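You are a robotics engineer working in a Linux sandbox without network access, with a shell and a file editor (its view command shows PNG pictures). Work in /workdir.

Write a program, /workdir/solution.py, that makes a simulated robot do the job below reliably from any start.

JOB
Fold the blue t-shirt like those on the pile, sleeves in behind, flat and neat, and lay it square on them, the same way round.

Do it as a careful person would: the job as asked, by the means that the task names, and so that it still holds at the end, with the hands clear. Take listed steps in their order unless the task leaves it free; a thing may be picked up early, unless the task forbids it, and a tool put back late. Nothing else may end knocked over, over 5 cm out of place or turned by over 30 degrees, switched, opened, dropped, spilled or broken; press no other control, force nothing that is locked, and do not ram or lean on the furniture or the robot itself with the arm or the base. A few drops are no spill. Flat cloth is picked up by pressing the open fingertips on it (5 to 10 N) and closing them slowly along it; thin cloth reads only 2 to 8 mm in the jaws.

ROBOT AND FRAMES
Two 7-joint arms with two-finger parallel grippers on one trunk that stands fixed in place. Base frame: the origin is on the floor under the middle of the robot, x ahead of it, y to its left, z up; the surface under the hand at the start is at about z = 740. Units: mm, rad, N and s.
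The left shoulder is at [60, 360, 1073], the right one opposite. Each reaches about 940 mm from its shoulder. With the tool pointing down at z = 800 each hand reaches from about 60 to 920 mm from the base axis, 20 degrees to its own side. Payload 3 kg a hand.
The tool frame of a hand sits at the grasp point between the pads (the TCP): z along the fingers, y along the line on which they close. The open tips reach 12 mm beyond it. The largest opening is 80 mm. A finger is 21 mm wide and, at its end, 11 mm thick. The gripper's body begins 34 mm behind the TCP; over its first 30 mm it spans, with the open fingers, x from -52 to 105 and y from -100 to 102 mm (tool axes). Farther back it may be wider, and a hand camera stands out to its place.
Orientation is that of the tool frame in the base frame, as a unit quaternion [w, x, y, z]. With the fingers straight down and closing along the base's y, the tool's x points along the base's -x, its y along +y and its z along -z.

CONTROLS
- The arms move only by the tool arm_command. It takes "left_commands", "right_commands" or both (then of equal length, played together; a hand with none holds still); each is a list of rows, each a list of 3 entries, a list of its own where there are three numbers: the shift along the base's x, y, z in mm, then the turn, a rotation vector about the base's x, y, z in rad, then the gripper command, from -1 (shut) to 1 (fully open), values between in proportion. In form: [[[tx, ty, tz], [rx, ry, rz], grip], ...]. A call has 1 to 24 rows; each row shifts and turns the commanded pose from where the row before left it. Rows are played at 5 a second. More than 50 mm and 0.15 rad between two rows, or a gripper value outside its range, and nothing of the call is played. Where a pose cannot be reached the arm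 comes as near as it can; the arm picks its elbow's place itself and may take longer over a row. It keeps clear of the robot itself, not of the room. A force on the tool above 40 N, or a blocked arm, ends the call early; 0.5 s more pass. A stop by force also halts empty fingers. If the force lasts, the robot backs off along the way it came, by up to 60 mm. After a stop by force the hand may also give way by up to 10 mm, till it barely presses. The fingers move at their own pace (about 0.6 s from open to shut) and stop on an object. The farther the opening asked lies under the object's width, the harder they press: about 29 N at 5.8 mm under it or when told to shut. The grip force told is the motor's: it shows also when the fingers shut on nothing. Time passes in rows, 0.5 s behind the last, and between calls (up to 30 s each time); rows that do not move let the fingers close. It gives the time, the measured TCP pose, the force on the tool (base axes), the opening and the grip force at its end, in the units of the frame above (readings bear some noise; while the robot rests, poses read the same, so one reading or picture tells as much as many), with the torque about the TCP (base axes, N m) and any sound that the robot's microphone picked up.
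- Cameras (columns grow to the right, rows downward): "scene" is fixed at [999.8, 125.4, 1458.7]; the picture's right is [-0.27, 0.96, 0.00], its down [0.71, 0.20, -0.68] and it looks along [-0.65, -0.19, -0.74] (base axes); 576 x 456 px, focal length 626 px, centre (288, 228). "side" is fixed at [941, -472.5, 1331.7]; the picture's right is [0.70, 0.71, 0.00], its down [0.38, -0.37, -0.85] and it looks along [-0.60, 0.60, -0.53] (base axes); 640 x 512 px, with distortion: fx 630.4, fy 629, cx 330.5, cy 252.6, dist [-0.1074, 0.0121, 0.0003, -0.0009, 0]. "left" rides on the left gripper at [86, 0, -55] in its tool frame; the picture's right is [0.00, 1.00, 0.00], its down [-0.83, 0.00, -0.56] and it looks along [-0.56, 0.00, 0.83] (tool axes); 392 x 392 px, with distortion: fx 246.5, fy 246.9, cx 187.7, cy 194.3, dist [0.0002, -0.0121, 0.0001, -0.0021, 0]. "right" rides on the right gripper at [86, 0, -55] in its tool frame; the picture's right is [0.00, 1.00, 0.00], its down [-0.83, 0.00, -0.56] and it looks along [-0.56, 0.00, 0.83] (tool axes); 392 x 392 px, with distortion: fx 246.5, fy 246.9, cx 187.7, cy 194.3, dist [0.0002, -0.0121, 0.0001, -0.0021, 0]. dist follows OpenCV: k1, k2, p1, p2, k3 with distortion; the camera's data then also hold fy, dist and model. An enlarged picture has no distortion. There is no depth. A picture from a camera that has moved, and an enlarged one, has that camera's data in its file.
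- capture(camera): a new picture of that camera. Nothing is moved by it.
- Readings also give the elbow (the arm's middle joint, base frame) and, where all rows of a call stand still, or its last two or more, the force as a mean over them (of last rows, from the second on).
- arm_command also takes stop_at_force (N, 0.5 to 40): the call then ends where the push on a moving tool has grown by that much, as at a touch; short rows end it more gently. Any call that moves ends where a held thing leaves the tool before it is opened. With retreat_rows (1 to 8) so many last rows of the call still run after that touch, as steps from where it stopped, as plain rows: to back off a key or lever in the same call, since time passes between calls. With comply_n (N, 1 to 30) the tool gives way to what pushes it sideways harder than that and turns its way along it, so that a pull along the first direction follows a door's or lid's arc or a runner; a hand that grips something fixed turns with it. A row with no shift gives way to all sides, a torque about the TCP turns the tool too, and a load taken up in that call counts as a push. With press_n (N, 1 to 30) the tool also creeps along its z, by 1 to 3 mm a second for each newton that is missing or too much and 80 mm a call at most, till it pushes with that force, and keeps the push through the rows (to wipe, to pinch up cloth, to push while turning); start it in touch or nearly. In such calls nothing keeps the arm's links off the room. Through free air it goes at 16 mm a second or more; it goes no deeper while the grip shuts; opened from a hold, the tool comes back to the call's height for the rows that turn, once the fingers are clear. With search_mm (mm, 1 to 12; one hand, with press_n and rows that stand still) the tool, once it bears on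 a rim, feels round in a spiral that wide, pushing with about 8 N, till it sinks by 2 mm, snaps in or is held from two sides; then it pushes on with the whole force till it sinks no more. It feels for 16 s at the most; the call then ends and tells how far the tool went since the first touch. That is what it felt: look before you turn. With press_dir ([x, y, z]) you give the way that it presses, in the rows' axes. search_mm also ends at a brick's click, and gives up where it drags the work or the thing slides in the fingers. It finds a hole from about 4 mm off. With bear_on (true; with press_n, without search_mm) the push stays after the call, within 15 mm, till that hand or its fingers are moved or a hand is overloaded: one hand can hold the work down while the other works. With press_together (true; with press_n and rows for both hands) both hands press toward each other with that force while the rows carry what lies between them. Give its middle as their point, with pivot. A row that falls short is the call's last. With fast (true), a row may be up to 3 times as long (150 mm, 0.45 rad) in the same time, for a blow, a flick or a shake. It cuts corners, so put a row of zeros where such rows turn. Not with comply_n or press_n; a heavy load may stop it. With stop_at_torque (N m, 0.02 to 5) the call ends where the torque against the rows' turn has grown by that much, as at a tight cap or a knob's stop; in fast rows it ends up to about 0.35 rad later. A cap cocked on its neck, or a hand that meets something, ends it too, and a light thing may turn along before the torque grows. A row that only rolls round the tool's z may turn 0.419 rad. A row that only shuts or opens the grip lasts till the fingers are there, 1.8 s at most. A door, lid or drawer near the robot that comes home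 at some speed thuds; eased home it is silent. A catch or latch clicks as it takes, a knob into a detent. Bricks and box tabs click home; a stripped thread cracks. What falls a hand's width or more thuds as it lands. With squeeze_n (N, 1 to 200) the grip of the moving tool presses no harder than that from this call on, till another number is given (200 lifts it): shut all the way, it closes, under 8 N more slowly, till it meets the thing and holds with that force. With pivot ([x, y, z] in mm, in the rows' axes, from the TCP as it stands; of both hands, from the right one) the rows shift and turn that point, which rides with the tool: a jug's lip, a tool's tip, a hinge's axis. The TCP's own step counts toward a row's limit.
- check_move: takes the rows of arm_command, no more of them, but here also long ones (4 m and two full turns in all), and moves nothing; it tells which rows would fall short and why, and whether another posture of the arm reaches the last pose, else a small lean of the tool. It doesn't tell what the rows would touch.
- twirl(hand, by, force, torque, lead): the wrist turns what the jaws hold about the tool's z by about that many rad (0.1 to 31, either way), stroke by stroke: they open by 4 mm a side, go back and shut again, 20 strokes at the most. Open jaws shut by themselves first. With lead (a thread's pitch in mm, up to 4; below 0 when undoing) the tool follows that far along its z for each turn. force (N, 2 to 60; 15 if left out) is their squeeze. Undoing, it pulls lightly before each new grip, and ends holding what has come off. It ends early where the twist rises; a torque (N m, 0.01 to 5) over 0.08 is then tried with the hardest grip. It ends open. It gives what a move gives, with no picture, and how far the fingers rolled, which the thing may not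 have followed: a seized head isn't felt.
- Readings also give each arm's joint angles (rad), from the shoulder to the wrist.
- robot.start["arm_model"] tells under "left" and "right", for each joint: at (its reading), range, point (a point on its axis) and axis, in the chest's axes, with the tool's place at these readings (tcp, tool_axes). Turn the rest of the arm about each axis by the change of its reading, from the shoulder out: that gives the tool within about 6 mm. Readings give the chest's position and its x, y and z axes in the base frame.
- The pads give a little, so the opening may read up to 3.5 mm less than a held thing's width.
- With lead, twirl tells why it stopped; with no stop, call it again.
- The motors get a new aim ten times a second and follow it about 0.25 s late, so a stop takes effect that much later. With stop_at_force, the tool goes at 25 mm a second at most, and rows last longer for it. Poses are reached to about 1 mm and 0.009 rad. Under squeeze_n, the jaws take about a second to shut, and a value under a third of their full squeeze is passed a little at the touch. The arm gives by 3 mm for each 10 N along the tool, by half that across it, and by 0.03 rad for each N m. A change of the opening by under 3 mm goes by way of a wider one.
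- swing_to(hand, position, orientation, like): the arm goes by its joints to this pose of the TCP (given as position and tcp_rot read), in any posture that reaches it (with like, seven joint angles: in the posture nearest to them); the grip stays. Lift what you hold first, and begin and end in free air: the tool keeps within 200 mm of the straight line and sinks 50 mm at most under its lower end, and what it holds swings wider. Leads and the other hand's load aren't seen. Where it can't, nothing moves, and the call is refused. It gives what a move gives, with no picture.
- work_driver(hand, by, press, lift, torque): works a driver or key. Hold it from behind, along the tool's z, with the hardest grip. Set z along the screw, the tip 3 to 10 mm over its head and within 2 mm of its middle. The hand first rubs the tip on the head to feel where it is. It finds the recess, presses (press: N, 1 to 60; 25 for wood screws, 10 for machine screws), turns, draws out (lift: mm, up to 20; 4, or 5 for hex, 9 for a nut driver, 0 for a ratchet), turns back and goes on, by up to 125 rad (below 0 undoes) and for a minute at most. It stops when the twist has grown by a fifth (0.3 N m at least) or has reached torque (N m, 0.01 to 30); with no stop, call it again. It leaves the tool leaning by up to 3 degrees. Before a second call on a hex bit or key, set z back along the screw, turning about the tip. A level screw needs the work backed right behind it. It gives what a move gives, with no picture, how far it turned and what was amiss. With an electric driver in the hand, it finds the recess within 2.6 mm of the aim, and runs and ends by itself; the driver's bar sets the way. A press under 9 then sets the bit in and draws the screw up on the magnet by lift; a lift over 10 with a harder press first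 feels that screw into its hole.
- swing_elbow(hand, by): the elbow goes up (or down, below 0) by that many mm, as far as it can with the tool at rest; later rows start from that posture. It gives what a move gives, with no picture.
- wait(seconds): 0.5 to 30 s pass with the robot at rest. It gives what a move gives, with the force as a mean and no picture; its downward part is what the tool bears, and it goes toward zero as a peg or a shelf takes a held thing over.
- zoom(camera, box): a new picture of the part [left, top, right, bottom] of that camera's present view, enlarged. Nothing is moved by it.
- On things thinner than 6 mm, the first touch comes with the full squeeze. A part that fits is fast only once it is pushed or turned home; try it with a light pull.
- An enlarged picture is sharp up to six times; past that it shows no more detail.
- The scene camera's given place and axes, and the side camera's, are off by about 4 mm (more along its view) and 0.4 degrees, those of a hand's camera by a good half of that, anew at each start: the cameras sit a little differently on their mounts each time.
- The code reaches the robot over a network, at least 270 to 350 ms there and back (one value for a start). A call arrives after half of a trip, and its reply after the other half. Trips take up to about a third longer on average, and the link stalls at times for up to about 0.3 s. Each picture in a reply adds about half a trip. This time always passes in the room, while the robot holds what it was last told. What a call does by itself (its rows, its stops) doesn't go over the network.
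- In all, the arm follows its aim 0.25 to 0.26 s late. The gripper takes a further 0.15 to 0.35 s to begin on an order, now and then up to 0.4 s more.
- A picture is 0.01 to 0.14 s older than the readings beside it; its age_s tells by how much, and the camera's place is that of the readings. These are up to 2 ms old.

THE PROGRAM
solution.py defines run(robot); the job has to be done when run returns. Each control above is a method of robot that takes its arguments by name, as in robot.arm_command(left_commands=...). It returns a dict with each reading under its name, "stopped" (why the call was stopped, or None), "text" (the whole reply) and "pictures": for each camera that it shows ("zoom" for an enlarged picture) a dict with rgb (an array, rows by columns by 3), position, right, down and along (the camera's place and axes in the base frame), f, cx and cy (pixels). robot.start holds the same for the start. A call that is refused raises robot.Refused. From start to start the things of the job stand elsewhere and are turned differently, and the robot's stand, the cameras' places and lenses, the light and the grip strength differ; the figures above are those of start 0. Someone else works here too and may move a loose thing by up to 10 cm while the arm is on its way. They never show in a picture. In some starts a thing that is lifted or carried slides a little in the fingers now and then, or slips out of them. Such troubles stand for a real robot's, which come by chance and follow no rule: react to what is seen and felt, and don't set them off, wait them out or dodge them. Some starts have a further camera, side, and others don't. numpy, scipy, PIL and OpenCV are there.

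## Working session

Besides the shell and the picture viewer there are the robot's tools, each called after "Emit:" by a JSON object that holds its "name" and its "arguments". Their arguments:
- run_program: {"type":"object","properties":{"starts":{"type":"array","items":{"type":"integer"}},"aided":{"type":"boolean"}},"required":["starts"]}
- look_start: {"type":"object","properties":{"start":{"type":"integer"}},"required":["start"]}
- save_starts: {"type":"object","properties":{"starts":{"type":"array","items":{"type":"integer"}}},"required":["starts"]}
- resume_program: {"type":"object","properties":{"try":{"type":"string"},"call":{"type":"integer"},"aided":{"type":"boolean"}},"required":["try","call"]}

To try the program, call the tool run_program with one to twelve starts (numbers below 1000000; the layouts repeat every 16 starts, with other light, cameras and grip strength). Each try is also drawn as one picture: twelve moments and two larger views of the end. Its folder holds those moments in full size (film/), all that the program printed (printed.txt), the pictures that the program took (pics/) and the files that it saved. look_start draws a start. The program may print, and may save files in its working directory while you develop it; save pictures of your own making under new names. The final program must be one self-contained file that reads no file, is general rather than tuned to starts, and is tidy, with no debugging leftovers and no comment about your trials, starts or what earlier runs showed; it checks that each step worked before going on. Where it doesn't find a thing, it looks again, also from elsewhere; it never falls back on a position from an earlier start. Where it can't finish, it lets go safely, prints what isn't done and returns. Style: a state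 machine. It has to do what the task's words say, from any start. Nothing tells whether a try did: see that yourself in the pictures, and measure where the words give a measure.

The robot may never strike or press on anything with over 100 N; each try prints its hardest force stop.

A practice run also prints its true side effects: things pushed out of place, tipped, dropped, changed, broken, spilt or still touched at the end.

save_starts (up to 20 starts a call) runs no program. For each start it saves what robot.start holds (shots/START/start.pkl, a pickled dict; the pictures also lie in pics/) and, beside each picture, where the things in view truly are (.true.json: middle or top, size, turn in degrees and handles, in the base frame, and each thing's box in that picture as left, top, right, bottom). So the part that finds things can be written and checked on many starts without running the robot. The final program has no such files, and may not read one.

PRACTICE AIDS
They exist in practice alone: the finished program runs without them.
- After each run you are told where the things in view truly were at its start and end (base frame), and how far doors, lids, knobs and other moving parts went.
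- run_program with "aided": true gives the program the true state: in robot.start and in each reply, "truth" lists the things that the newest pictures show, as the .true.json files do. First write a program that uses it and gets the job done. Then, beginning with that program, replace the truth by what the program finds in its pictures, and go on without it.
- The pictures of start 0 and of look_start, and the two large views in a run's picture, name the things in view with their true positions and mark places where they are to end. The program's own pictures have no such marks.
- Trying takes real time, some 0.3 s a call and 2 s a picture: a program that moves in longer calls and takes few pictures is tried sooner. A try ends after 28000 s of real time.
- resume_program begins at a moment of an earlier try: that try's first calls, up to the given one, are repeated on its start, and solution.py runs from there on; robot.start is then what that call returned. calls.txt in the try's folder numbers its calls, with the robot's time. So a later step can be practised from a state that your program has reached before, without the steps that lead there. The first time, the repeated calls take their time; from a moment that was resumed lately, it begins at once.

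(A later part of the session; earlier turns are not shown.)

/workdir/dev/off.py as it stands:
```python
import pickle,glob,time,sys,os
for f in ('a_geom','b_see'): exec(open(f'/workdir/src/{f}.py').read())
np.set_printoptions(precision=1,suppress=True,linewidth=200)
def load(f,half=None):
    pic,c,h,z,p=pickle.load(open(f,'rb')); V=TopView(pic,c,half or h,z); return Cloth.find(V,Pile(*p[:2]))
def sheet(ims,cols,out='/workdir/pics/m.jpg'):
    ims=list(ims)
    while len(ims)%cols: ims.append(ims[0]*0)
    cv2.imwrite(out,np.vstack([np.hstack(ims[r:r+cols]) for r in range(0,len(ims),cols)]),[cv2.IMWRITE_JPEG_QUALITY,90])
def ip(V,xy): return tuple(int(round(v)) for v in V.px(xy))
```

```bash
cd /workdir; cat src/d_job.py
```

```text
# ----------------------------------------------------------------- the job

PARK = {hand: (np.array([520., 520. * SIDE[hand], 1030.]), tool()) for hand in HANDS}
PINCH = FLOOR + 1.3        # TCP height at which the fingertips press on thin cloth
SIDE_CREASE = 82.          # from the middle of the shirt
FOLDING = (-45, 85), (-125, 170), (-122, 130), (-80, 65), (-40, 35)       # a side crease: outward, up
SMOOTHING = 8., 18.        # how far the first and the second side crease are drawn out at the end
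LAYING = (108, 240), (105, 200), (25, 125), (-60, 48), (-87, 28)          # the cross crease: along the pile, up
MOST_STEPS = 120


def other(hand):
    return 'right' if hand == 'left' else 'left'


def viewpoint(hand, centre, height):
    """A pose from which a hand's camera looks down on a place as steeply as the arm allows."""
    for pitch in range(22, -21, -2):
        back = 1.15 * height * np.tan(np.radians(23 - pitch))
        pose = camera_pose([max(centre[0] - back, 330), centre[1], TABLE + height], pitch)
        if stretch_of(hand, *pose) < 680:
            break
    return pose


def on_crease(frame, v, z, tilt=19, most=46):
    """Both hands side by side across the shirt, leaned away from each other."""
    return {hand: reaching(hand, at(frame.xy(SIDE[hand] * 63, v), z),
                           lean(tool(frame.yaw - 90 * SIDE[hand]), -SIDE[hand] * frame.left, tilt), most)
            for hand in HANDS}


def within_both_hands(pile, most):
    """Whether the left hand too can lay the shirt on a pile, leaning by so much at the most."""
    return all(stretch_of('left', *on_crease(pile, v, PILE_TOP + height, most=most)['left']) < STRETCH
               for v, height in LAYING)


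class Job:
    """A state machine: each state does one step and returns the next state."""

    def __init__(self, robot):
        self.arms = Arms(robot)
        self.pile = self.cloth = self.frame = None
        self.edge = self.near = self.far = self.centre_y = None     # the work place on the table
        self.home = self.spot = None       # where the pile belongs and where it is wanted, while it is moved
        self.laid = None                   # the state that last laid the shirt down
        self.let_go_at = self.grip = self.tips = self.drop = self.up = None
        self.side = 1
        self.folds = self.starts = self.strokes = self.pushes = 0
        self.stacked = False
        self.trouble = None

    def run(self):
        state = self.survey
        for _ in range(MOST_STEPS):
            try:
                state = state()
            except Trouble as trouble:
                self.trouble, state = trouble, self.recover
            if state is None:
                return
        self.give_up()

    # ---- looking

    def top_view(self, hand, centre, height, z=TABLE + 6, res=2.):
        self.arms.travel({hand: viewpoint(hand, centre, height), other(hand): PARK[other(hand)]})
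        return TopView(self.arms.picture(hand), centre, .3 * height * res + 120, z, res)

    def sharp_view(self, hand, coarse, points):
        """An enlarged top view of the part of the present picture that holds these points."""
        col, row = project(coarse.pic, np.c_[points, np.full(len(points), coarse.z)])
        size = len(coarse.pic['rgb'])
        half = min(max(np.ptp(col), np.ptp(row)) / 2 + 10, size / 2)
        middle = np.clip([col.min() + col.max(), row.min() + row.max()], 2 * half, 2 * (size - half)) / 2
        pic = self.arms.picture(hand, np.r_[middle - half, middle + half])
        return TopView(pic, (points.min(0) + points.max(0)) / 2, np.ptp(points, axis=0).max() / 2 + 30, coarse.z)

    def look(self, centre=None, height=560.):
        """Find the shirt, from elsewhere if it is not wholly in the first picture; None if it is nowhere."""
        middle = np.array([self.near + 200, self.centre_y])
        places = [middle if centre is None else centre, middle, middle + [0, -400], middle + [0, 300]]
        self.cloth = None
        for _ in range(6):
            if not places:
                break
            place = places.pop(0)
            hand = 'left' if place[1] > -60 else 'right'
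            view = self.top_view(hand, place, height)
            cloth = Cloth.find(view, self.pile)
            height = 600.
            if cloth and cloth.whole():
                self.cloth = Cloth.find(self.sharp_view(hand, view, cloth.outline), self.pile) or cloth
                break
            if cloth:
                self.cloth = cloth
                places.insert(0, (cloth.points.min(0) + cloth.points.max(0)) / 2)
        return self.cloth

    def look_at_pile(self):
        """Measure the pile anew, from higher up if need be. Whether it was found."""
        z = PILE_TOP + (12 if self.stacked else -2)
        for height, res in ((400., 1.), (560., 2.)):
            pile = find_pile(self.top_view('right', self.pile.origin, height, z, res))
            if pile.score > .6:
                self.pile = pile
                return True
        return False

    def mid_line(self, half):
        """The y about which something this wide can be laid out clear of the pile."""
        return max(self.centre_y, self.pile.corners(0)[:, 1].max() + half + 60)

    # ---- states: finding things

    def survey(self):
        """Find the pile, the table's near edge and the free depth behind it."""
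        arms, shift = self.arms, (0, -150, 150)[self.starts % 3]
        self.starts += 1
        pics = []
        for pitch in (22, 2):
            arms.travel({hand: camera_pose([400, y + shift, 1330], pitch) for hand, y in zip(HANDS, (200, -340))})
            pics += [arms.picture(hand) for hand in HANDS]
        piles = [find_pile(TopView(pic, pic['position'][:2] + [150, 0], 520, PILE_TOP - 4, 2.)) for pic in pics]
        pile = max(piles, key=lambda p: p.score)
        if pile.score < .6:
            raise Trouble('the pile is not in sight')
        runs = []
        for pic, way in ((pics[0], -1.), (pics[2], 1.)):
            view = TopView(pic, [600, 150], 600, TABLE, 2.)
            blue = ndi.binary_dilation(ndi.binary_fill_holes(view.blue), iterations=16)
            start = np.array([pile.origin[0], 130.])
            run = free_run(view, start, np.array([way, 0]), np.arange(-200, 200, 8.), blue)
            runs.append(start[0] + way * run[np.isfinite(run)])
        self.pile, self.starts = pile, 0
        self.edge = np.median(runs[0]) - 10 if len(runs[0]) > 5 else pile.corners(40)[:, 0].min()
        self.centre_y = np.clip(pile.corners(0)[:, 1].max() + 295, 0, 180)
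        reach = SHOULDER['right'][0] + np.sqrt(895 ** 2 - (210 + self.centre_y) ** 2)
        self.far = min(np.percentile(np.r_[runs[1], 1200], 10) - 40, reach)
        self.near = max(np.clip(self.far - 445, self.edge + 70, self.edge + 110), 370)
        blue = view.grid[view.blue & ~view.silhouette(pile.corners(30))]
        self.look(np.median(blue, axis=0) if len(blue) else None, 400.)
        return self.choose

    def inspect(self):
        self.look()
        return self.choose

    def choose(self):
        """Decide from the last look what the shirt needs next."""
        cloth = self.cloth
        if cloth is None:
            self.grip, self.side = (self.pile.origin, self.pile.up), 1
            return self.hang
        self.frame = self.face_up_frame()
        if self.frame is None:
            self.folds = self.strokes = 0
            return self.choose_spreading
        if self.folds:
            return self.fold_side if self.folds == 1 else self.plan_pile
        if self.strokes < 4:
            if self.frame.xy(0, HEM)[0] < self.edge - 4:
                return self.draw_up
            if cloth.extent(self.frame, across=(-120, 120))[2] > HEM + 14:
                return self.unroll
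        return self.fold_side

    def face_up_frame(self):
        """The shirt's frame if it lies face up at the work place, flat and with the folds made so far."""
        cloth, folds = self.cloth, self.folds
        ball = find_print(cloth.view, self.frame or Frame([self.near + 200, self.centre_y], [1, 0]), 130)
        edges = (FOLDED_WIDTH if folds > 0 else SHIRT_WIDTH) / 2, -(FOLDED_WIDTH if folds > 1 else SHIRT_WIDTH) / 2
        frame = ball and cloth.axis(ball, (-230, 110) if folds > 1 else (-200, -60), edges)
        if frame is None or abs(frame.yaw) > 20:
            return None
        right, left, hem, collar = cloth.extent(frame)
        whole = abs(collar - COLLAR) < 18 and hem < HEM + (30 if folds else 70)
        tucked = all(abs(u) < FOLDED_WIDTH / 2 + 24 for u in (left, right)[:folds])
        if not (whole and tucked and cloth.area > (115e3, 88e3, 63e3)[folds]):
            return None
        return Frame(ball.origin, frame.up) if folds == 1 else frame

    def choose_spreading(self):
        """Decide how to get the shirt flat, face up, with its hem toward the robot."""
        cloth, laid, self.laid = self.cloth, self.laid, None
        if self.pile.distance(cloth.outline).min() < (60 if self.home else 22):
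            self.look_at_pile()
            return self.hang_from(cloth.outline[np.argmax(self.pile.distance(cloth.outline))])
        if self.home:
            return self.return_pile
        hem = cloth.hem() if cloth.area > 70e3 else None
        if hem is not None:
            self.up = left_of(unit(hem[1] - hem[0]))
            self.tips = hem if cloth.print_area() > 40 else hem[::-1]
            if self.tips[0][1] < self.tips[1][1] - 30:
                return self.hang_from(self.tips[0])
            if self.up[0] < .5:
                return self.lay_by_hem
            self.tips, self.drop = (cloth.extreme([.3, 1]), cloth.extreme([.3, -1])), 355.
            return self.spread
        if laid == self.spread and cloth.area > 70e3:
            tip = cloth.extreme([1, 0])
            end = max(cloth.extreme([-.3, 1]), cloth.extreme([-.3, -1]), key=lambda e: norm(e - tip))
            self.tips, self.drop = (tip, cloth.extreme(unit(end - tip))), 355.
            return self.spread
        if laid == self.hang:
            tip = cloth.farthest_from(self.let_go_at)
            self.tips, self.drop = (tip, cloth.farthest_from(tip)), 330.
            return self.spread if norm(self.tips[0] - self.tips[1]) > 400 else self.hang_from(tip, -self.side)
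        if laid == self.lay_by_hem and cloth.area > 110e3 and cloth.print_area() < 40:
            return self.hang_from(cloth.extreme([-1, -.6]))
        tips = [tip for tip in cloth.sewn_corners() if self.can_pinch(tip)][:3] or [cloth.middle]
        self.starts += 1
        return self.hang_from(tips[(self.starts - 1) % len(tips)])

    def can_pinch(self, xy):
        return xy[0] > self.edge + 5 and any(330 < norm(xy - SHOULDER[hand][:2]) < 835 for hand in HANDS)

    def hang_from(self, tip, side=1):
        self.grip, self.side = self.cloth.grip_at(tip, 18), side
        return self.hang

    # ---- states: spreading the shirt

    def hang(self):
        """Hang the shirt from one tip and lay it out as a strip, so that the opposite tip comes free."""
        arms, side, (grip, way) = self.arms, self.side, self.grip
        hand = 'left' if side > 0 else 'right'
        if not 330 < norm(grip - SHOULDER[hand][:2]) < 790:
            hand = min(HANDS, key=lambda h: abs(norm(grip - SHOULDER[h][:2]) - 560))
        self.folds, self.stacked, self.frame = 0, False, None
        arms.travel({other(hand): PARK[other(hand)]})
        rot = tool(easy_yaw(hand, grip, heading(way)))
        if self.pile.distance(grip) < 60:
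            arms.pinch_by_touch(hand, reaching(hand, at(grip, PILE_TOP + TIP + 30), rot, 20), 45)
            arms.move({hand: [arms.raised(hand, TABLE + 300)]}, 60)
        else:
            arms.pinch({hand: reaching(hand, at(grip, PINCH), rot, 20)}, 45)
        x, y = max(self.edge + 170, 450), self.mid_line(200 if side > 0 else 270)
        start, end = y - 200 * side, y + 270 * side
        top = np.array([x, start, TABLE + 550])
        arms.move({hand: [reaching(hand, p, rot) for p in ((arms.raised(hand, TABLE + 120)[0] + top) / 2, top)]}, 90)
        path = [(x, start + 30 * side, TABLE + 480), (x, start + 190 * side, TABLE + 340),
                (x, end - 50 * side, TABLE + 60), (x, end, TABLE + 28)]
        arms.move({hand: [reaching(hand, p, rot) for p in path]}, 60)
        arms.release([hand])
        self.laid, self.let_go_at = self.hang, np.array([x, end])
        return self.inspect

    def pair(self, half, rots, path):
        """The route of both hands side by side through points (x, z, forward lean)."""
        y = self.mid_line(half)
        return {hand: [reaching(hand, [x, y + SIDE[hand] * half, z], lean(rots[hand], [1, 0], tilt))
                       for x, z, tilt in path] for hand in HANDS}

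    def spread(self):
        """Take two tips, pull the shirt taut between them and lay it down toward the robot."""
        arms, drop = self.arms, self.drop
        tips = dict(zip(HANDS, sorted(self.tips, key=lambda t: -t[1])))
        found = {hand: self.cloth.grip_at(tips[hand], 16) for hand in HANDS}
        span = found['left'][0] - found['right'][0]
        near = max(self.near, 388)
        start = min(near + drop + 20, self.far)
        middle = (found['left'][0][0] + found['right'][0][0] + 2 * start) / 4
        for turns in ((0, 0), (-30, 30), (30, -30), (-60, 60), (60, -60)):
            grips, rots = {}, {}
            for (hand, (grip, way)), turn in zip(found.items(), turns):
                yaw = easy_yaw(hand, grip, heading(way) + turn)
                grips[hand] = reaching(hand, at(grip, PINCH), tool(yaw), 20)
                rots[hand] = tool(SIDE[hand] * np.clip(SIDE[hand] * (yaw + 90 - heading(span)), -110, 40))
            lift = self.pair(norm(span) / 2, rots, [(middle, TABLE + .6 * drop, 0), (start, TABLE + drop + 40, 0)])
            if arms.can_carry(grips, lift):
                break
        else:
            return self.hang_from(tips['left'])
        arms.pinch(grips, 45)
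        arms.move(lift, 75)
        half = arms.pull_taut(min(160, 560 - norm(span))) / 2
        path = [(start - 10, TABLE + drop - 20, 0), (near + 60, TABLE + 55, 0), (near, TABLE + 28, 0)]
        arms.move(self.pair(half, rots, path), 55)
        arms.release(HANDS)
        self.laid = self.spread
        return self.inspect

    def lay_by_hem(self):
        """Hang the shirt from the corners of its hem and draw it flat over the table."""
        arms, length = self.arms, SHIRT_LENGTH - 5
        along = unit(self.tips[0] - self.tips[1])
        points = {hand: tip - 13 * SIDE[hand] * along + 8 * self.up for hand, tip in zip(HANDS, self.tips)}
        grips = {hand: reaching(hand, at(points[hand], PINCH), tool(heading(along) - 90), 15) for hand in HANDS}
        rots = dict.fromkeys(HANDS, tool())
        start = min(self.near + length + 70, self.far)
        middle = (points['left'][0] + points['right'][0]) / 2
        lift = self.pair(norm(points['left'] - points['right']) / 2, rots,
                         [(middle, TABLE + .6 * length, 0), (start, TABLE + length + 50, 20)])
        if not arms.can_carry(grips, lift):
            return self.hang_from(self.tips[0])
        arms.pinch(grips, 40)
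        arms.move(lift, 75)
        half = arms.pull_taut(70) / 2
        path = [(start - 45, TABLE + length - 45, 20), (self.near + length - 65, TABLE + length - 60, 15),
                (self.near + 55, TABLE + 55, 5), (self.near, TABLE + 26, 0)]
        arms.move(self.pair(half, rots, path), 55)
        arms.release(HANDS)
        self.laid = self.lay_by_hem
        return self.inspect

    def unroll(self):
        """Stroke the turned-up hem flat with the open fingertips."""
        arms, frame = self.arms, self.frame
        bend = self.cloth.extent(frame, across=(-120, 120))[2]
        rot = tool(frame.yaw)
        stroke = ((62, 8), (-35, 8)) if self.strokes == 0 else ((62, 5), (28, 5), (8, 12), (-15, 14), (-40, 8))
        self.strokes += 1
        route = {hand: [(at(frame.xy(112 * SIDE[hand], bend + dv), FLOOR + dz), rot) for dv, dz in stroke]
                 for hand in HANDS}
        arms.hover({hand: route[hand][0] for hand in HANDS}, 50)
        arms.move({hand: [(route[hand][0][0] + [0, 0, 10], rot)] + route[hand] for hand in HANDS}, 16)
        arms.release(HANDS, 50)
        return self.inspect

    def draw_up(self):
        """Draw the shirt by its shoulders until its hem lies on the table."""
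        arms, frame = self.arms, self.frame
        distance = self.edge + 25 - frame.xy(0, HEM)[0]
        self.strokes += 1

        def shoulders(dv, dz):
            return {hand: reaching(hand, at(frame.xy(112 * SIDE[hand], COLLAR - 42 + dv), PINCH + dz), tool(frame.yaw), 25)
                    for hand in HANDS}

        arms.pinch(shoulders(0, 0), 36)
        arms.move(route_through([shoulders(distance, 12)]), 20)
        arms.release(HANDS)
        return self.inspect

    # ---- states: folding

    def fold_side(self):
        """Lift the shirt along one crease and lay it down again on the side that hangs from it."""
        arms, frame = self.arms, self.frame
        far = HANDS[self.folds]
        near, side = other(far), SIDE[far]
        u = side * SIDE_CREASE
        _, _, hem, shoulder = self.cloth.extent(frame, across=(u - 8, u + 8))

        def crease(out, dz):
            return {hand: reaching(hand, at(frame.xy(u + side * out, v), PINCH + dz), tool(frame.yaw), 30)
                    for hand, v in ((near, hem + 17), (far, shoulder - 20))}

        grips = crease(0, 0)
        stations = [crease(*station) for station in (*FOLDING, (SMOOTHING[self.folds], 14))]
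        arms.travel({far: PARK[far], near: arms.approach(grips)[near][0]})
        arms.pinch(grips, 40)
        arms.move(route_through(stations[:2]), 48)
        arms.move(route_through(stations[2:]), 35)
        arms.release(HANDS)
        self.folds += 1
        return self.inspect

    def fold_half(self):
        """Lift the shirt across its middle, so that its halves hang together, and lay it on the pile."""
        arms, frame, pile = self.arms, self.frame, self.pile
        lifted, above = frame.xy(0, CREASE + 90), pile.xy(0, LAYING[0][0])
        stations = [(frame, CREASE + 30, PINCH + 110), (frame, CREASE + 90, PINCH + 235)]
        stations += [(Frame(lifted + f * (above - lifted), frame.up + f * (pile.up - frame.up)), 0, PILE_TOP + LAYING[0][1])
                     for f in (1 / 3, 2 / 3)]
        stations += [(pile, v, PILE_TOP + height) for v, height in LAYING]
        arms.travel({'right': PARK['right']})
        arms.swing('left', *on_crease(frame, CREASE, TABLE + 200)['left'])
        for tilt in (19, 14, 24):
            grips = on_crease(frame, CREASE, PINCH + 2, tilt)
            carry = [on_crease(*station, tilt) for station in stations]
            if arms.can_carry(grips, route_through(carry)):
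                break
        else:
            raise Trouble('the pile is out of reach')
        arms.pinch(grips, 50)
        arms.move(route_through(carry[:5]), 48)
        arms.check_hold(HANDS)
        arms.move(route_through(carry[5:]), 35)
        arms.release(HANDS)
        self.stacked = True
        return self.check_stack

    def check_stack(self):
        """See that the folded shirt covers the pile squarely; else take it off and begin again."""
        pile = self.pile
        view = self.top_view('right', pile.origin, 400., PILE_TOP + 12, 1.)
        shirt = find_pile(view)
        square = norm(shirt.origin - pile.origin) < 25 and abs(wrap(shirt.yaw - pile.yaw)) < 10
        astray = np.sum(view.blue & (shirt.distance(view.grid) > 22)) * view.res ** 2
        if shirt.score > .6 and square and astray < 1500:
            return self.return_pile if self.home else self.finish
        self.trouble = 'the shirt did not lie square on the pile'
        self.grip, self.side = (shirt.xy(0, FOLDED_LENGTH / 2 - 35), shirt.up), 1
        return self.hang

    # ---- states: bringing the pile within reach, and back

    def plan_pile(self):
        """If the left hand cannot reach over the pile, choose the nearest place where it can."""
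        if not self.look_at_pile():
            raise Trouble('the pile is not in sight')
        pile = self.pile
        if within_both_hands(pile, 36):
            return self.fold_half
        for most, nearer in ((26, 0), (34, 0), (26, 160), (42, 160)):
            shifts = [(u, -v) for u in range(0, 301, 20) for v in range(0, nearer + 1, 20)]
            for u, v in sorted(shifts, key=lambda s: s[0] - s[1] + 60 * np.count_nonzero(s)):
                spot = Pile(pile.xy(u, v), pile.up)
                x, y, _ = spot.corners(0).T
                on_table = x.min() > min(self.edge + 15, pile.corners(1)[:, 0].min())
                if on_table and y.max() < self.frame.origin[1] - 190 and within_both_hands(spot, most):
                    self.home, self.spot, self.pushes = self.home or pile, spot, 0
                    return self.fetch_pile
        return self.fold_half

    def push_pile(self, goal, across):
        """One push along the pile's width or length, with the open fingertips low on its side."""
        arms, pile = self.arms, self.pile
        axis = goal.left if across else goal.up
        shift = axis * ((goal.origin - pile.origin) @ axis)
        way, behind = unit(shift), FINGER + (PILE_WIDTH if across else PILE_LENGTH) / 2
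        stroke = [at(pile.origin + (d - behind) * way, FLOOR + dz)
                  for d, dz in ((-28, 130), (-28, 25), (-25, 7), (min(norm(shift), 300), 7))]
        self.pushes += 1
        for hand in sorted(HANDS, key=lambda h: abs(norm(stroke[0][:2] - SHOULDER[h][:2]) - 600)):
            rot = lean(tool(goal.yaw - 90 * across * SIDE[hand]), way, 12 if self.stacked else 6)
            poses = [reaching(hand, pos, rot, 4) for pos in stroke]
            if all(stretch_of(hand, *pose) < STRETCH for pose in poses):
                arms.travel({hand: poses[0], other(hand): PARK[other(hand)]})
                if arms.can({hand: poses}):
                    break
        else:
            raise Trouble('the pile is out of reach')
        arms.move({hand: poses[1:2]})
        for pose in poses[2:]:
            arms.play(arms.rows({hand: [pose]}, 20, .1), stop_at_force=8)
        pos, rot = arms.pose[hand]
        arms.move({hand: [(pos - at(25 * way, -5), rot), (pos - at(40 * way, -100), rot)]})
        self.pile = Pile(pos[:2] + behind * way, goal.up)
        if not self.look_at_pile():
            raise Trouble('the pile is not in sight')

    def fetch_pile(self):
        """Slide the pile to where both hands reach over it."""
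        u, v = np.abs(self.spot.uv(self.pile.origin))
        if max(u, v) < 18 or self.pushes >= 5:
            return self.fold_half
        self.push_pile(self.spot, across=u >= 18)
        return self.fetch_pile

    def return_pile(self):
        """Slide the pile back to where it stood."""
        u, v = np.abs(self.home.uv(self.pile.origin))
        if max(u, v) >= 24 and self.pushes < 12:
            self.push_pile(self.home, across=v < 24)
            return self.return_pile
        if max(u, v) >= 40:
            print('Not done: the pile is not back in its place.')
        self.home = None
        return self.finish if self.stacked else self.inspect

    # ---- states: the ends

    def finish(self):
        self.arms.travel(PARK)

    def let_go(self):
        """Put what the hands hold down on the free table, and open them."""
        arms = self.arms
        holding = [hand for hand in HANDS if arms.holds(hand)]
        middle = np.mean([arms.pose[hand][0] for hand in holding or HANDS], axis=0)
        try:
            if holding and middle[2] > TABLE + 60:
                place, high = (self.near + 150, self.mid_line(200)), max(middle[2], TABLE + 300)
                path = at(middle, high), at(place, high), at(place, TABLE + 70)
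                arms.move({hand: [reaching(hand, arms.pose[hand][0] + p - middle, arms.pose[hand][1]) for p in path]
                           for hand in holding}, 55)
        finally:
            arms.release(HANDS)

    def recover(self):
        self.laid = None
        self.let_go()
        if self.stacked:
            return self.return_pile if self.home else self.finish
        return self.survey if self.pile is None else self.inspect

    def give_up(self):
        """Let go, put the pile back if that can be done, and say what is left undone."""
        with suppress(Trouble):
            self.let_go()
            while self.home and self.pile.distance(self.cloth.outline).min() > 60:
                self.return_pile()
            self.finish()
        undone = [] if self.stacked else ['the shirt is not folded and on the pile']
        undone += ['the pile is not back in its place'] if self.home else []
        print(f"Not done: {' and '.join(undone) or 'the hands are not parked'}. Last trouble: {self.trouble}.")


def run(robot):
    Job(robot).run()
```

```bash
cd /workdir; ls runs | tail -8; ls runs/022_start12 | head -80; cat dev/cfg.py dev/wrap.py dev/mk.sh dev/sum.sh; cat dev/pk.py
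```

```text
021_start1
021_start13
021_start4
021_start9
022_start0
022_start12
022_start15
022_start2
calls.txt
film.png
log.txt
p01_look.jpg
p01_look.pkl
p02_look.jpg
p02_look.pkl
p03_look.jpg
p03_look.pkl
p04_look.jpg
p04_look.pkl
p05_look.jpg
p05_look.pkl
p06_look.jpg
p06_look.pkl
p07_look.jpg
p07_look.pkl
p08_look.jpg
p08_look.pkl
p09_look.jpg
p09_look.pkl
p10_look.jpg
p10_look.pkl
p11_look.jpg
p11_look.pkl
p12_look.jpg
p12_look.pkl
p13_look.jpg
p13_look.pkl
p14_look.jpg
p14_look.pkl
p15_look.jpg
p15_look.pkl
p16_packet.jpg
p16_packet.pkl
p17_packet.jpg
p17_packet.pkl
p18_end.jpg
p18_end.pkl
p19_end.jpg
p19_end.pkl
printed.txt
solution.py


STATES = 'survey inspect choose hang spread lay_by_hem unroll draw_up fold_side plan_pile fetch_pile return_pile fold_half check_stack'.split()
LIMIT = (480, 3600)
VARIANTS = {2: dict(SMOOTHING=(16., 28.)), 15: dict(SMOOTHING=(16., 28.))}


# ===================== development wrapper =====================
import time, pickle, traceback
LOG = open('log.txt', 'w')
def log(*a): print(*a, file=LOG, flush=True)
np.set_printoptions(precision=1, suppress=True, linewidth=200)
LAY = {0: (415, (638, -418)), 1: (315, (528, -537)), 2: (365, (634, -333)), 3: (215, (442, -407)), 4: (315, (650, -462)), 5: (315, (557, -387)), 6: (265, (531, -309)), 7: (215, (420, -481)), 8: (365, (691, -393)), 9: (215, (536, -556)), 10: (215, (456, -452)), 11: (215, (400, -426)), 12: (315, (642, -536)), 13: (415, (608, -470)), 14: (215, (505, -407)), 15: (315, (538, -277))}
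DEV = {'n': 0, 'state': '', 't0': time.time()}
def tag(kind):
    DEV['n'] += 1; return f"p{DEV['n']:02d}_{kind}"
def patch(cls, name):
    def deco(f):
        old = getattr(cls, name)
        def new(self, *a, **k): return f(old, self, *a, **k)
        new.__name__ = name; setattr(cls, name, new)
    return deco
@patch(Arms, 'play')
def _(old, s, rows, **k):
    t = time.time()
    try: return old(s, rows, **k)
    finally:
        L = s.reading
        log(f"   [{L['t']:.1f} r{time.time()-t:.0f}] n={len(next(iter(rows.values())))} {(L['stopped'] or '')[:90]}", *[f"{h[0]}:{np.round(L[h+'_position']).astype(int)} e={np.array(L[h+'_position'])-s.pose[h][0]} w={L[h+'_gripper_width']} F={L[h+'_ft_force']} q={np.array(L[h+'_joint angles'])}" for h in rows], *[f'{k}:{v}' for k, v in L.items() if 'reach' in k or 'sound' in k or 'clear' in k])
        if DEV['state'] != 'end' and (L['t'] > LIMIT[0] or time.time() - DEV['t0'] > LIMIT[1]): raise SystemError('limit')
@patch(Arms, 'swing')
def _(old, s, hand, pos, rot):
    try: return old(s, hand, pos, rot)
    finally: log('   SWING', hand, pos, s.reading['t'], np.array(s.reading[hand + '_joint angles']), s.reading.get('stopped'))
@patch(Arms, 'can')
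def _(old, s, route):
    r = old(s, route)
    if not r: log('   cannot', {h: np.array([p for p, _ in w]).round().tolist() for h, w in route.items()}, DEV.get('check', 'bodies')[:300]); DEV.pop('check', 0)
    return r
@patch(Arms, 'pinch_by_touch')
def _(old, s, hand, pose, opening):
    mark({hand: pose}, opening); return old(s, hand, pose, opening)
@patch(Arms, 'pinch')
def _(old, s, grips, opening):
    mark(grips, opening); return old(s, grips, opening)
def mark(grips, opening):
    if 'im' in DEV:
        name, V, im = DEV['im']
        for p, r in grips.values():
            for sg in (1, -1):
                q = [V.px((p + r.apply([x, sg * y, 12]))[:2]) for x, y in ((-10, opening / 2), (10, opening / 2), (10, opening / 2 + 11), (-10, opening / 2 + 11))]
                cv2.polylines(im, [np.array(q).round().astype('i4')], True, (0, 0, 255), 1)
        cv2.imwrite(name + '.jpg', im)
@patch(Job, 'look')
def _(old, s, *a, **k):
    c = old(s, *a, **k)
    if c is None: log('   NO CLOTH'); return c
    name = tag('look'); V = c.view
    pickle.dump((V.pic, V.centre, V.size * V.res / 2, V.z, (s.pile.origin, s.pile.up)), open(name + '.pkl', 'wb'))
    W = TopView(V.pic, V.centre, 300, V.z); im = W.rgb[:, :, ::-1].copy()
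    cv2.putText(im, f"{DEV['state']} t={s.arms.reading['t']:.0f} a={c.area/1000:.0f}", (5, 590), 0, .9, (0, 255, 0), 2)
    DEV['im'] = name, W, im; cv2.imwrite(name + '.jpg', im)
    log('  ', name, 'area', c.area, 'print', c.print_area(), 'mid', c.middle)
    return c
def snap(s, cam, kind):
    pic = s.arms.robot.capture(camera=cam)['pictures'][cam]; name = tag(kind)
    cv2.imwrite(name + '.jpg', pic['rgb'][:, :, ::-1]); pickle.dump(pic, open(name + '.pkl', 'wb'))
@patch(Job, 'face_up_frame')
def _(old, s):
    f = old(s); c = s.cloth
    ball = find_print(c.view, s.frame or Frame([s.near + 200, s.centre_y], [1, 0]), 130)
    if ball: log('   folds', s.folds, 'ok' if f else 'REJECTED', 'ball', ball.origin, round(ball.yaw, 1), 'frame', f and (f.origin, round(f.yaw, 1)), 'ext', c.extent(f or ball), 'mid', c.extent(f or ball, along=(-150, 50))[:2])
    return f
@patch(Job, 'look_at_pile')
def _(old, s, *a, **k):
    r = old(s, *a, **k); log('   pile', s.pile.origin, round(s.pile.yaw, 1), round(s.pile.score, 2), 'true', [(t['centre'], t['yaw'] + 90) for t in DEV.get('truth', []) if 'folded' in t['name']]); return r
@patch(Job, 'top_view')
def _(old, s, hand, centre, height, z=TABLE + 6, res=2.):
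    view = old(s, hand, centre, height, z, res)
    if s.stacked:
        name = tag('packet'); pickle.dump((view.pic, s.pile.origin, s.pile.up), open(name + '.pkl', 'wb')); im = view.rgb[:, :, ::-1].copy(); P = find_pile(view)
        for F, c in ((s.pile, (0, 255, 0)), (P, (0, 255, 255))):
            for a, b in ((1, 1), (1, -1), (-1, -1), (-1, 1)): cv2.circle(im, tuple(int(v) for v in view.px(F.xy(88 * a, 110 * b))), 2, c, -1)
        DEV['im'] = name, view, im; cv2.imwrite(name + '.jpg', im)
        log('  ', name, 'score', round(P.score, 2), 'off', np.array(s.pile.uv(P.origin)), round(P.yaw - s.pile.yaw, 1), 'astray', np.sum(view.blue & (P.distance(view.grid) > 22)))
    return view
@patch(Job, 'finish')
def _(old, s):
    DEV['state'] = 'end'; s.stacked = False
    for yaw, pitch in ((55, -15), (-70, -15)):
        R = tool(yaw + s.pile.yaw / 2, pitch); p = at(s.pile.origin, 785) - 300 * R.apply([-0.5617, 0, 0.8274]) - R.apply(CAMERA_IN_TOOL)
        try: s.arms.travel({'right': (p + [0, 0, 30], R)}); snap(s, 'right', 'end')
        except Trouble as e: log(e)
    return old(s)
@patch(Job, 'recover')
def _(old, s):
    log('TROUBLE', s.trouble); return old(s)
for _n in STATES:
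    def _f(old, s, *a, _n=_n):
        log(_n.upper(), f"t={s.arms.reading['t']:.0f}", *([s.edge, s.near, s.far, s.centre_y, s.pile.origin, s.pile.yaw] if _n == 'choose' and DEV['n'] < 2 else []))
        if _n not in ('inspect', 'choose', 'choose_spreading') and not _n.startswith('check'): DEV['state'] = _n
        return old(s, *a)
    if hasattr(Job, _n): patch(Job, _n)(_f)
def run(robot):
    cm = robot.check_move
    def check(**k):
        r = cm(**k); DEV['check'] = r['text']; return r
    robot.check_move = check
    job = Job(robot); DEV['job'] = job
    @patch(Job, 'choose')
    def _(old, s):
        if 'k' not in DEV:
            DEV['k'] = min(LAY, key=lambda k: np.linalg.norm(np.array(LAY[k][1]) - [5, -3] - s.pile.origin) + abs(LAY[k][0] - s.edge))
            globals().update(VARIANTS.get(DEV['k'], {})); log('layout', DEV['k'], VARIANTS.get(DEV['k']))
        return old(s)
    try: job.run()
    except SystemError: log('LIMIT')
    except Exception: log(traceback.format_exc()); raise

@patch(Arms, 'picture')
def _(old, s, hand, box=None):
    r = s.robot.capture(camera=hand) if box is None else s.robot.zoom(camera=hand, box=[int(b) for b in box])
    t = r.get('truth') or []
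    DEV['truth'] = t['things'] if isinstance(t, dict) and 'things' in t else t
    return r['pictures'][hand if box is None else 'zoom']
cd /workdir; cat src/*.py dev/cfg.py dev/wrap.py > solution.py; python3 -m py_compile solution.py
for d in /workdir/runs/$1*; do echo == $d; grep -v "^   \[" $d/log.txt | grep -v "INSPECT\|CHOOSE t=[0-9]*$\|^CHECK\|^layout" | sed 's/cannot {.*}/cannot/; s/ area / a /; s/\.0 print/ print/' | cut -c1-${2:-170}; done
exec(open('/workdir/dev/off.py').read())
ims=[]
for d in sorted(sum((glob.glob(f'/workdir/runs/{a}*') for a in sys.argv[1:]),[])):
    fs=sorted(glob.glob(d+'/p*_packet.pkl'))
    if not fs: continue
    L=open(d+'/log.txt').read().split('\n'); i=[k for k,l in enumerate(L) if l.startswith('FOLD_HALF')][-1]
    name=[l.split()[0] for l in L[i:] if '_packet' in l][0]
    pic,o,up=pickle.load(open(f'{d}/{name}.pkl','rb')); F=Frame(o,up); V=TopView(pic,o,240,800)
    u,v=np.meshgrid(-np.arange(-150,150,.7),-np.arange(-160,160,.7)); px=V.px(F.xy(u,v)).astype('f')
    im=cv2.remap(V.rgb,px[...,0],px[...,1],cv2.INTER_CUBIC)[:,:,::-1].copy()
    P=lambda u,v:(int((150-u)/.7),int((160-v)/.7))
    cv2.rectangle(im,P(88,110),P(-88,-110),(0,255,0),1); cv2.putText(im,os.path.basename(d),(5,20),0,.6,(0,0,255),2); ims.append(im)
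    m=ndi.binary_fill_holes(V.blue); lab,_=ndi.label(m); m=lab==lab[240,240]; uu,vv=F.uv(V.grid[m])
    print(os.path.basename(d),'u',np.percentile(uu,[.1,99.9]),'v',np.percentile(vv,[.1,99.9]),'area',m.sum())
sheet(ims,4)
```

```bash
cd /workdir; sh dev/sum.sh 022 210; python3 dev/pk.py 022
```

```text
== /workdir/runs/022_start0
SURVEY t=0
   p01_look a 30382 print 0.0 mid [632.5  -1.2]
CHOOSE t=9 416.4920198215716 486.4920198215716 930.0143676974536 0.0 [ 630.5 -420.1] -8.84807302861045
HANG t=9
   p02_look a 45880 print 0.0 mid [608.   76.2]
SPREAD t=32
   p03_look a 107285 print 5760.0 mid [597.4 -10.4]
   folds 0 REJECTED ball [586.7 -18.7] 28.0 frame None ext [-169.4  242.1 -200.6  246.7] mid [-171.2  245.4]
SPREAD t=52
   p04_look a 104111 print 0.0 mid [593.6  -2.7]
LAY_BY_HEM t=78
   p05_look a 130484 print 5914.0 mid [651.7 -12.8]
   folds 0 ok ball [685.1 -13.4] 0.3 frame (array([685.1, -14. ]), np.float64(-1.2)) ext [-231.3  232.3 -231.3  154.6] mid [-218.   230.3]
UNROLL t=103
   p06_look a 141847 print 5944.0 mid [624.2 -16. ]
   folds 0 ok ball [672.  -19.9] -2.0 frame (array([672. , -19.1]), np.float64(-3.0)) ext [-232.   233.3 -264.   154.7] mid [-219.   228.1]
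DRAW_UP t=114
   p07_look a 140924 print 5906.0 mid [659.4 -18.5]
   folds 0 ok ball [714.4 -19.1] -1.1 frame (array([714.4, -19.7]), np.float64(-2.8)) ext [-227.1  219.1 -271.3  153.4] mid [-214.9  211.5]
FOLD_SIDE t=131
   p08_look a 105992 print 5659.0 mid [656.9 -45.6]
   folds 1 ok ball [717.6  -2.9] -6.1 frame (array([717.6,  -2.9]), np.float64(-4.9)) ext [-235.3   79.3 -275.2  152.1] mid [-224.4   78.2]
FOLD_SIDE t=157
   p09_look a 72590 print 6123.0 mid [650.6 -20.3]
   folds 2 ok ball [713.2 -16.9] -2.2 frame (array([713. , -22.8]), np.float64(-2.2)) ext [ -88.9   88.3 -278.6  148.8] mid [-86.   85.6]
PLAN_PILE t=181
   pile [ 632.8 -420.5] -8.8 0.79 true [([638.0, -418.0, 771.0], -9.0), ([647.0, -421.0, 750.0], -11.0)]
FETCH_PILE t=186
   pile [ 642.1 -366.2] -7.4 0.79 true [([647.0, -364.0, 771.0], -7.0), ([657.0, -372.0, 750.0], -8.0)]
FETCH_PILE t=202
   pile [ 551.9 -352.6] -9.1 0.79 true [([557.0, -350.0, 771.0], -9.0), ([566.0, -359.0, 750.0], -9.0)]
FETCH_PILE t=217
FOLD_HALF t=217
   SWING left [653.5  42.6 940. ] 222.4 [ 0.3  0.5  0.2  1.8  0.3  0.8 -1.4] None
   p10_packet score 0.72 off [-2.9  4.6] -3.4 astray 0
RETURN_PILE t=246
   SWING right [ 692.2 -366.4 1056.8] 269.9 [ 0.   0.6 -0.1  1.3  0.   1.7 -0. ] None
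   p11_packet score 0.72 off [-3.9  1.9] -2.0 astray 0
   pile [ 642.4 -370.5] -10.7 0.72 true [([634.0, -366.0, 771.0], -10.0), ([640.0, -376.0, 750.0], -10.0)]
RETURN_PILE t=270
   p12_packet score 0.72 off [-5.8 -0.6] -4.8 astray 0
   pile [ 633.2 -426.4] -13.6 0.72 true [([627.0, -418.0, 771.0], -11.0), ([632.0, -426.0, 750.0], -12.0)]
RETURN_PILE t=284
== /workdir/runs/022_start12
SURVEY t=0
   p01_look a 29299 print 0.0 mid [ 591.6 -148.1]
CHOOSE t=11 314.8679564688259 424.8679564688259 904.067956468826 0.0 [ 632.9 -530.4] 2.8739263667935724
HANG t=11
   p02_look a 43984 print 0.0 mid [513.8  74.8]
SPREAD t=39
   p03_look a 58556 print 236.0 mid [467.  -34.9]
HANG t=62
   p04_look a 41987 print 0.0 mid [488.  150.8]
SPREAD t=86
   p05_look a 58337 print 0.0 mid [475.   16.3]
HANG t=110
   p06_look a 53272 print 0.0 mid [474.  64.]
SPREAD t=135
   p07_look a 61086 print 0.0 mid [451.8 -20. ]
HANG t=163
   p08_look a 54639 print 0.0 mid [483.9  61. ]
SPREAD t=184
   p09_look a 103514 print 5764.0 mid [487.6   6.5]
SPREAD t=209
   p10_look a 101976 print 0.0 mid [527.4   0.2]
LAY_BY_HEM t=236
   p11_look a 121422 print 5771.0 mid [583.9   2.4]
   folds 0 ok ball [618.3  17.1] -0.9 frame (array([618.2,  11.1]), np.float64(-0.9)) ext [-229.9  185.9 -222.2  155.9] mid [-220.9  190. ]
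UNROLL t=259
   p12_look a 136561 print 5839.0 mid [528.6   3. ]
   folds 0 ok ball [578.8  13.8] -2.5 frame (array([578.6,   7.7]), np.float64(-1.2)) ext [-230.7  198.3 -260.7  157.5] mid [-222.   204.1]
DRAW_UP t=275
   p13_look a 135896 print 5797.0 mid [557.7   7.2]
   folds 0 ok ball [610.9  19.6] -1.3 frame (array([610.8,  13.9]), np.float64(-0.2)) ext [-227.3  187.6 -263.5  156.7] mid [-218.4  193.6]
FOLD_SIDE t=296
   SWING right [366.3  96.5 950. ] 303.7 [ 0.9  0.2  0.1  2.2 -0.   0.8  1. ] None
   p14_look a 106458 print 5957.0 mid [564.5  -8. ]
   folds 1 ok ball [616.5  41.6] -3.1 frame (array([616.5,  41.6]), np.float64(-0.1)) ext [-240.    80.1 -268.   154.9] mid [-236.   80.]
FOLD_SIDE t=324
   p15_look a 66381 print 5549.0 mid [556.4   9.5]
   folds 2 ok ball [621.9  10.7] -4.7 frame (array([621.6,   7.6]), np.float64(-2.1)) ext [ -83.5   80.3 -272.3  151.7] mid [-78.   78.5]
PLAN_PILE t=345
   pile [ 635.2 -534.5] 2.1 0.82 true [([642.0, -536.0, 771.0], 2.0), ([652.0, -531.0, 750.0], 0.0)]
FETCH_PILE t=350
   pile [ 633.6 -387.4] 3.9 0.81 true [([640.0, -389.0, 771.0], 4.0), ([653.0, -386.0, 750.0], 4.0)]
FETCH_PILE t=370
   pile [ 633.7 -273.5] 3.2 0.81 true [([640.0, -275.0, 771.0], 3.0), ([653.0, -272.0, 750.0], 3.0)]
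FETCH_PILE t=388
FOLD_HALF t=388
   SWING left [562.   72.8 940. ] 393.5 [ 0.3  0.2  0.2  2.2  0.5  0.6 -1.5] None
   p16_packet score 0.8 off [ 0.4 -0. ] 0.7 astray 0
RETURN_PILE t=419
   p17_packet score 0.8 off [-4.1  0.8] -2.1 astray 0
   pile [ 644.1 -538.3] -0.0 0.8 true [([650.0, -534.0, 771.0], 0.0), ([661.0, -534.0, 750.0], -1.0)]
RETURN_PILE t=443
== /workdir/runs/022_start15
SURVEY t=0
   p01_look a 29605 print 0.0 mid [552.8  99. ]
CHOOSE t=12 313.5449246252615 423.5449246252615 888.9420395871889 127.46124963472661 [ 531.5 -275.3] -11.290349862011798
HANG t=12
   p02_look a 40312 print 0.0 mid [505.7 205.2]
SPREAD t=38
   p03_look a 103999 print 5927.0 mid [537.9 112.9]
   folds 0 REJECTED ball [525.3 108.3] 29.1 frame None ext [-168.8  240.  -201.8  246.7] mid [-170.9  243.4]
SPREAD t=61
   p04_look a 104064 print 0.0 mid [524.  176.9]
LAY_BY_HEM t=83
   p05_look a 130176 print 5838.0 mid [592.3 134.5]
   folds 0 ok ball [627.1 131.4] 1.7 frame (array([627.2, 130.1]), np.float64(-2.1)) ext [-223.5  234.7 -232.8  153.9] mid [-213.   235.3]
UNROLL t=106
   p06_look a 135323 print 6059.0 mid [519.8 127.1]
   folds 0 ok ball [554.8 119. ] -3.9 frame (array([554.7, 117. ]), np.float64(-7.7)) ext [-224.4  242.6 -243.1  157.6] mid [-209.   244.4]
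DRAW_UP t=122
   p07_look a 130966 print 5868.0 mid [568.3 125.1]
   folds 0 ok ball [608.  119.3] -4.2 frame (array([607.6, 114.7]), np.float64(-8.5)) ext [-217.1  229.5 -245.6  153.2] mid [-202.8  227.3]
UNROLL t=138
   p08_look a 140863 print 5971.0 mid [524.5 132. ]
   folds 0 ok ball [571.7 120.9] -5.2 frame (array([571.5, 118.5]), np.float64(-8.6)) ext [-219.   238.9 -271.9  154.8] mid [-203.4  239.7]
DRAW_UP t=154
   p09_look a 141670 print 5695.0 mid [556.1 121.5]
   folds 0 ok ball [608.3 108. ] -7.7 frame (array([608. , 105.7]), np.float64(-10.5)) ext [-209.6  238.  -272.6  153.5] mid [-195.8  240.6]
FOLD_SIDE t=176
   p10_look a 104887 print 5432.0 mid [552.5 103.2]
   folds 1 ok ball [616.4 136.6] -5.9 frame (array([616.4, 136.6]), np.float64(-12.1)) ext [-223.2   84.4 -277.9  153.1] mid [-207.7   78.3]
FOLD_SIDE t=205
   p11_look a 67351 print 5839.0 mid [548.  108.3]
   folds 2 ok ball [613.3 103.9] -8.2 frame (array([612.1,  95.3]), np.float64(-11.4)) ext [ -81.2   79.  -281.4  151.9] mid [-77.5  78.7]
PLAN_PILE t=235
   pile [ 532.3 -273.4] -10.8 0.83 true [([538.0, -277.0, 771.0], -11.0), ([548.0, -280.0, 750.0], -13.0)]
FOLD_HALF t=239
   SWING left [563.8 169.3 940. ] 245.4 [-0.2  0.2  0.5  2.3  0.4  0.7 -1.8] None
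   p12_packet score 0.73 off [4.1 5.3] 0.6 astray 154
   SWING right [ 499.6 -147.8  980.3] 278.7 [-0.  -0.   0.6  2.3 -0.3  0.9  2. ] None
== /workdir/runs/022_start2
SURVEY t=0
   p01_look a 30520 print 0.0 mid [646.8  26.2]
CHOOSE t=12 364.7738139898246 459.26839323346644 904.2683932334664 87.04524939305273 [ 622.8 -331.7] -22.927754278689704
HANG t=12
   p02_look a 51717 print 0.0 mid [565.7 166.2]
   folds 0 REJECTED ball [581.8 -31. ] 33.6 frame None ext [-19.7 373.6 -43.3 221.4] mid [ 31.9 240. ]
SPREAD t=37
   p03_look a 104664 print 5934.0 mid [548.5  56.1]
   folds 0 REJECTED ball [535.1  52. ] 30.2 frame None ext [-169.   231.  -212.2  244.4] mid [-171.3  233.4]
SPREAD t=64
   p04_look a 104401 print 0.0 mid [568.1 100.7]
LAY_BY_HEM t=90
   p05_look a 126886 print 5793.0 mid [622.2  77.1]
   folds 0 ok ball [653.2  74.6] -0.0 frame (array([653.2,  73.7]), np.float64(-1.4)) ext [-223.5  232.6 -224.6  154.4] mid [-215.2  228.1]
UNROLL t=113
   p06_look a 142943 print 5817.0 mid [576.3  71.3]
   folds 0 ok ball [626.5  68.7] -0.8 frame (array([626.5,  68.6]), np.float64(-2.1)) ext [-227.5  233.7 -266.7  155.4] mid [-217.8  227.7]
DRAW_UP t=128
   p07_look a 140582 print 5654.0 mid [608.3  73.9]
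   folds 0 ok ball [663.5  72.9] 0.3 frame (array([663.5,  73.2]), np.float64(-1.2)) ext [-224.4  221.8 -269.9  152.8] mid [-216.6  212.5]
FOLD_SIDE t=145
   p08_look a 108754 print 5488.0 mid [609.5  57.3]
   folds 1 ok ball [666.3 100.6] 1.1 frame (array([666.3, 100.6]), np.float64(-0.8)) ext [-229.2   86.9 -272.   152.7] mid [-215.6   86.1]
FOLD_SIDE t=170
   p09_look a 75959 print 5706.0 mid [606.   70.9]
   folds 2 ok ball [663.1  71.9] 2.0 frame (array([663.1,  71.2]), np.float64(0.3)) ext [ -93.1   90.8 -273.6  154.5] mid [-89.8  90.2]
PLAN_PILE t=197
   pile [ 627.5 -331.3] -22.2 0.78 true [([634.0, -333.0, 771.0], -22.0), ([643.0, -329.0, 750.0], -25.0)]
FETCH_PILE t=201
   pile [ 525.8 -290.8] -20.1 0.78 true [([533.0, -292.0, 771.0], -20.0), ([541.0, -289.0, 750.0], -23.0)]
FETCH_PILE t=218
FOLD_HALF t=218
   SWING left [600.8 133.9 940. ] 223.8 [ 0.1  0.3  0.2  2.1  0.4  0.7 -1.5] None
   p10_packet score 0.69 off [2.2 7.7] 2.8 astray 367
RETURN_PILE t=246
   p11_packet score 0.7 off [-2.8  3.1] 4.7 astray 355
   pile [ 629. -336.] -17.5 0.7 true [([621.0, -334.0, 771.0], -20.0), ([628.0, -330.0, 750.0], -22.0)]
RETURN_PILE t=266
   SWING right [ 603.6 -208.8  980.3] 278.2 [ 0.3  0.2  0.   2.1 -0.3  0.9  1.9] None
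022_start0 u [-104.8   92.1] v [-104.   101.3] area 36081
022_start12 u [-89.3  91.1] v [-109.7  105.9] area 35630
022_start15 u [-106.3   94.7] v [-103.6  110.7] area 38310
022_start2 u [-109.3   95.2] v [-102.   108.1] area 37913
```

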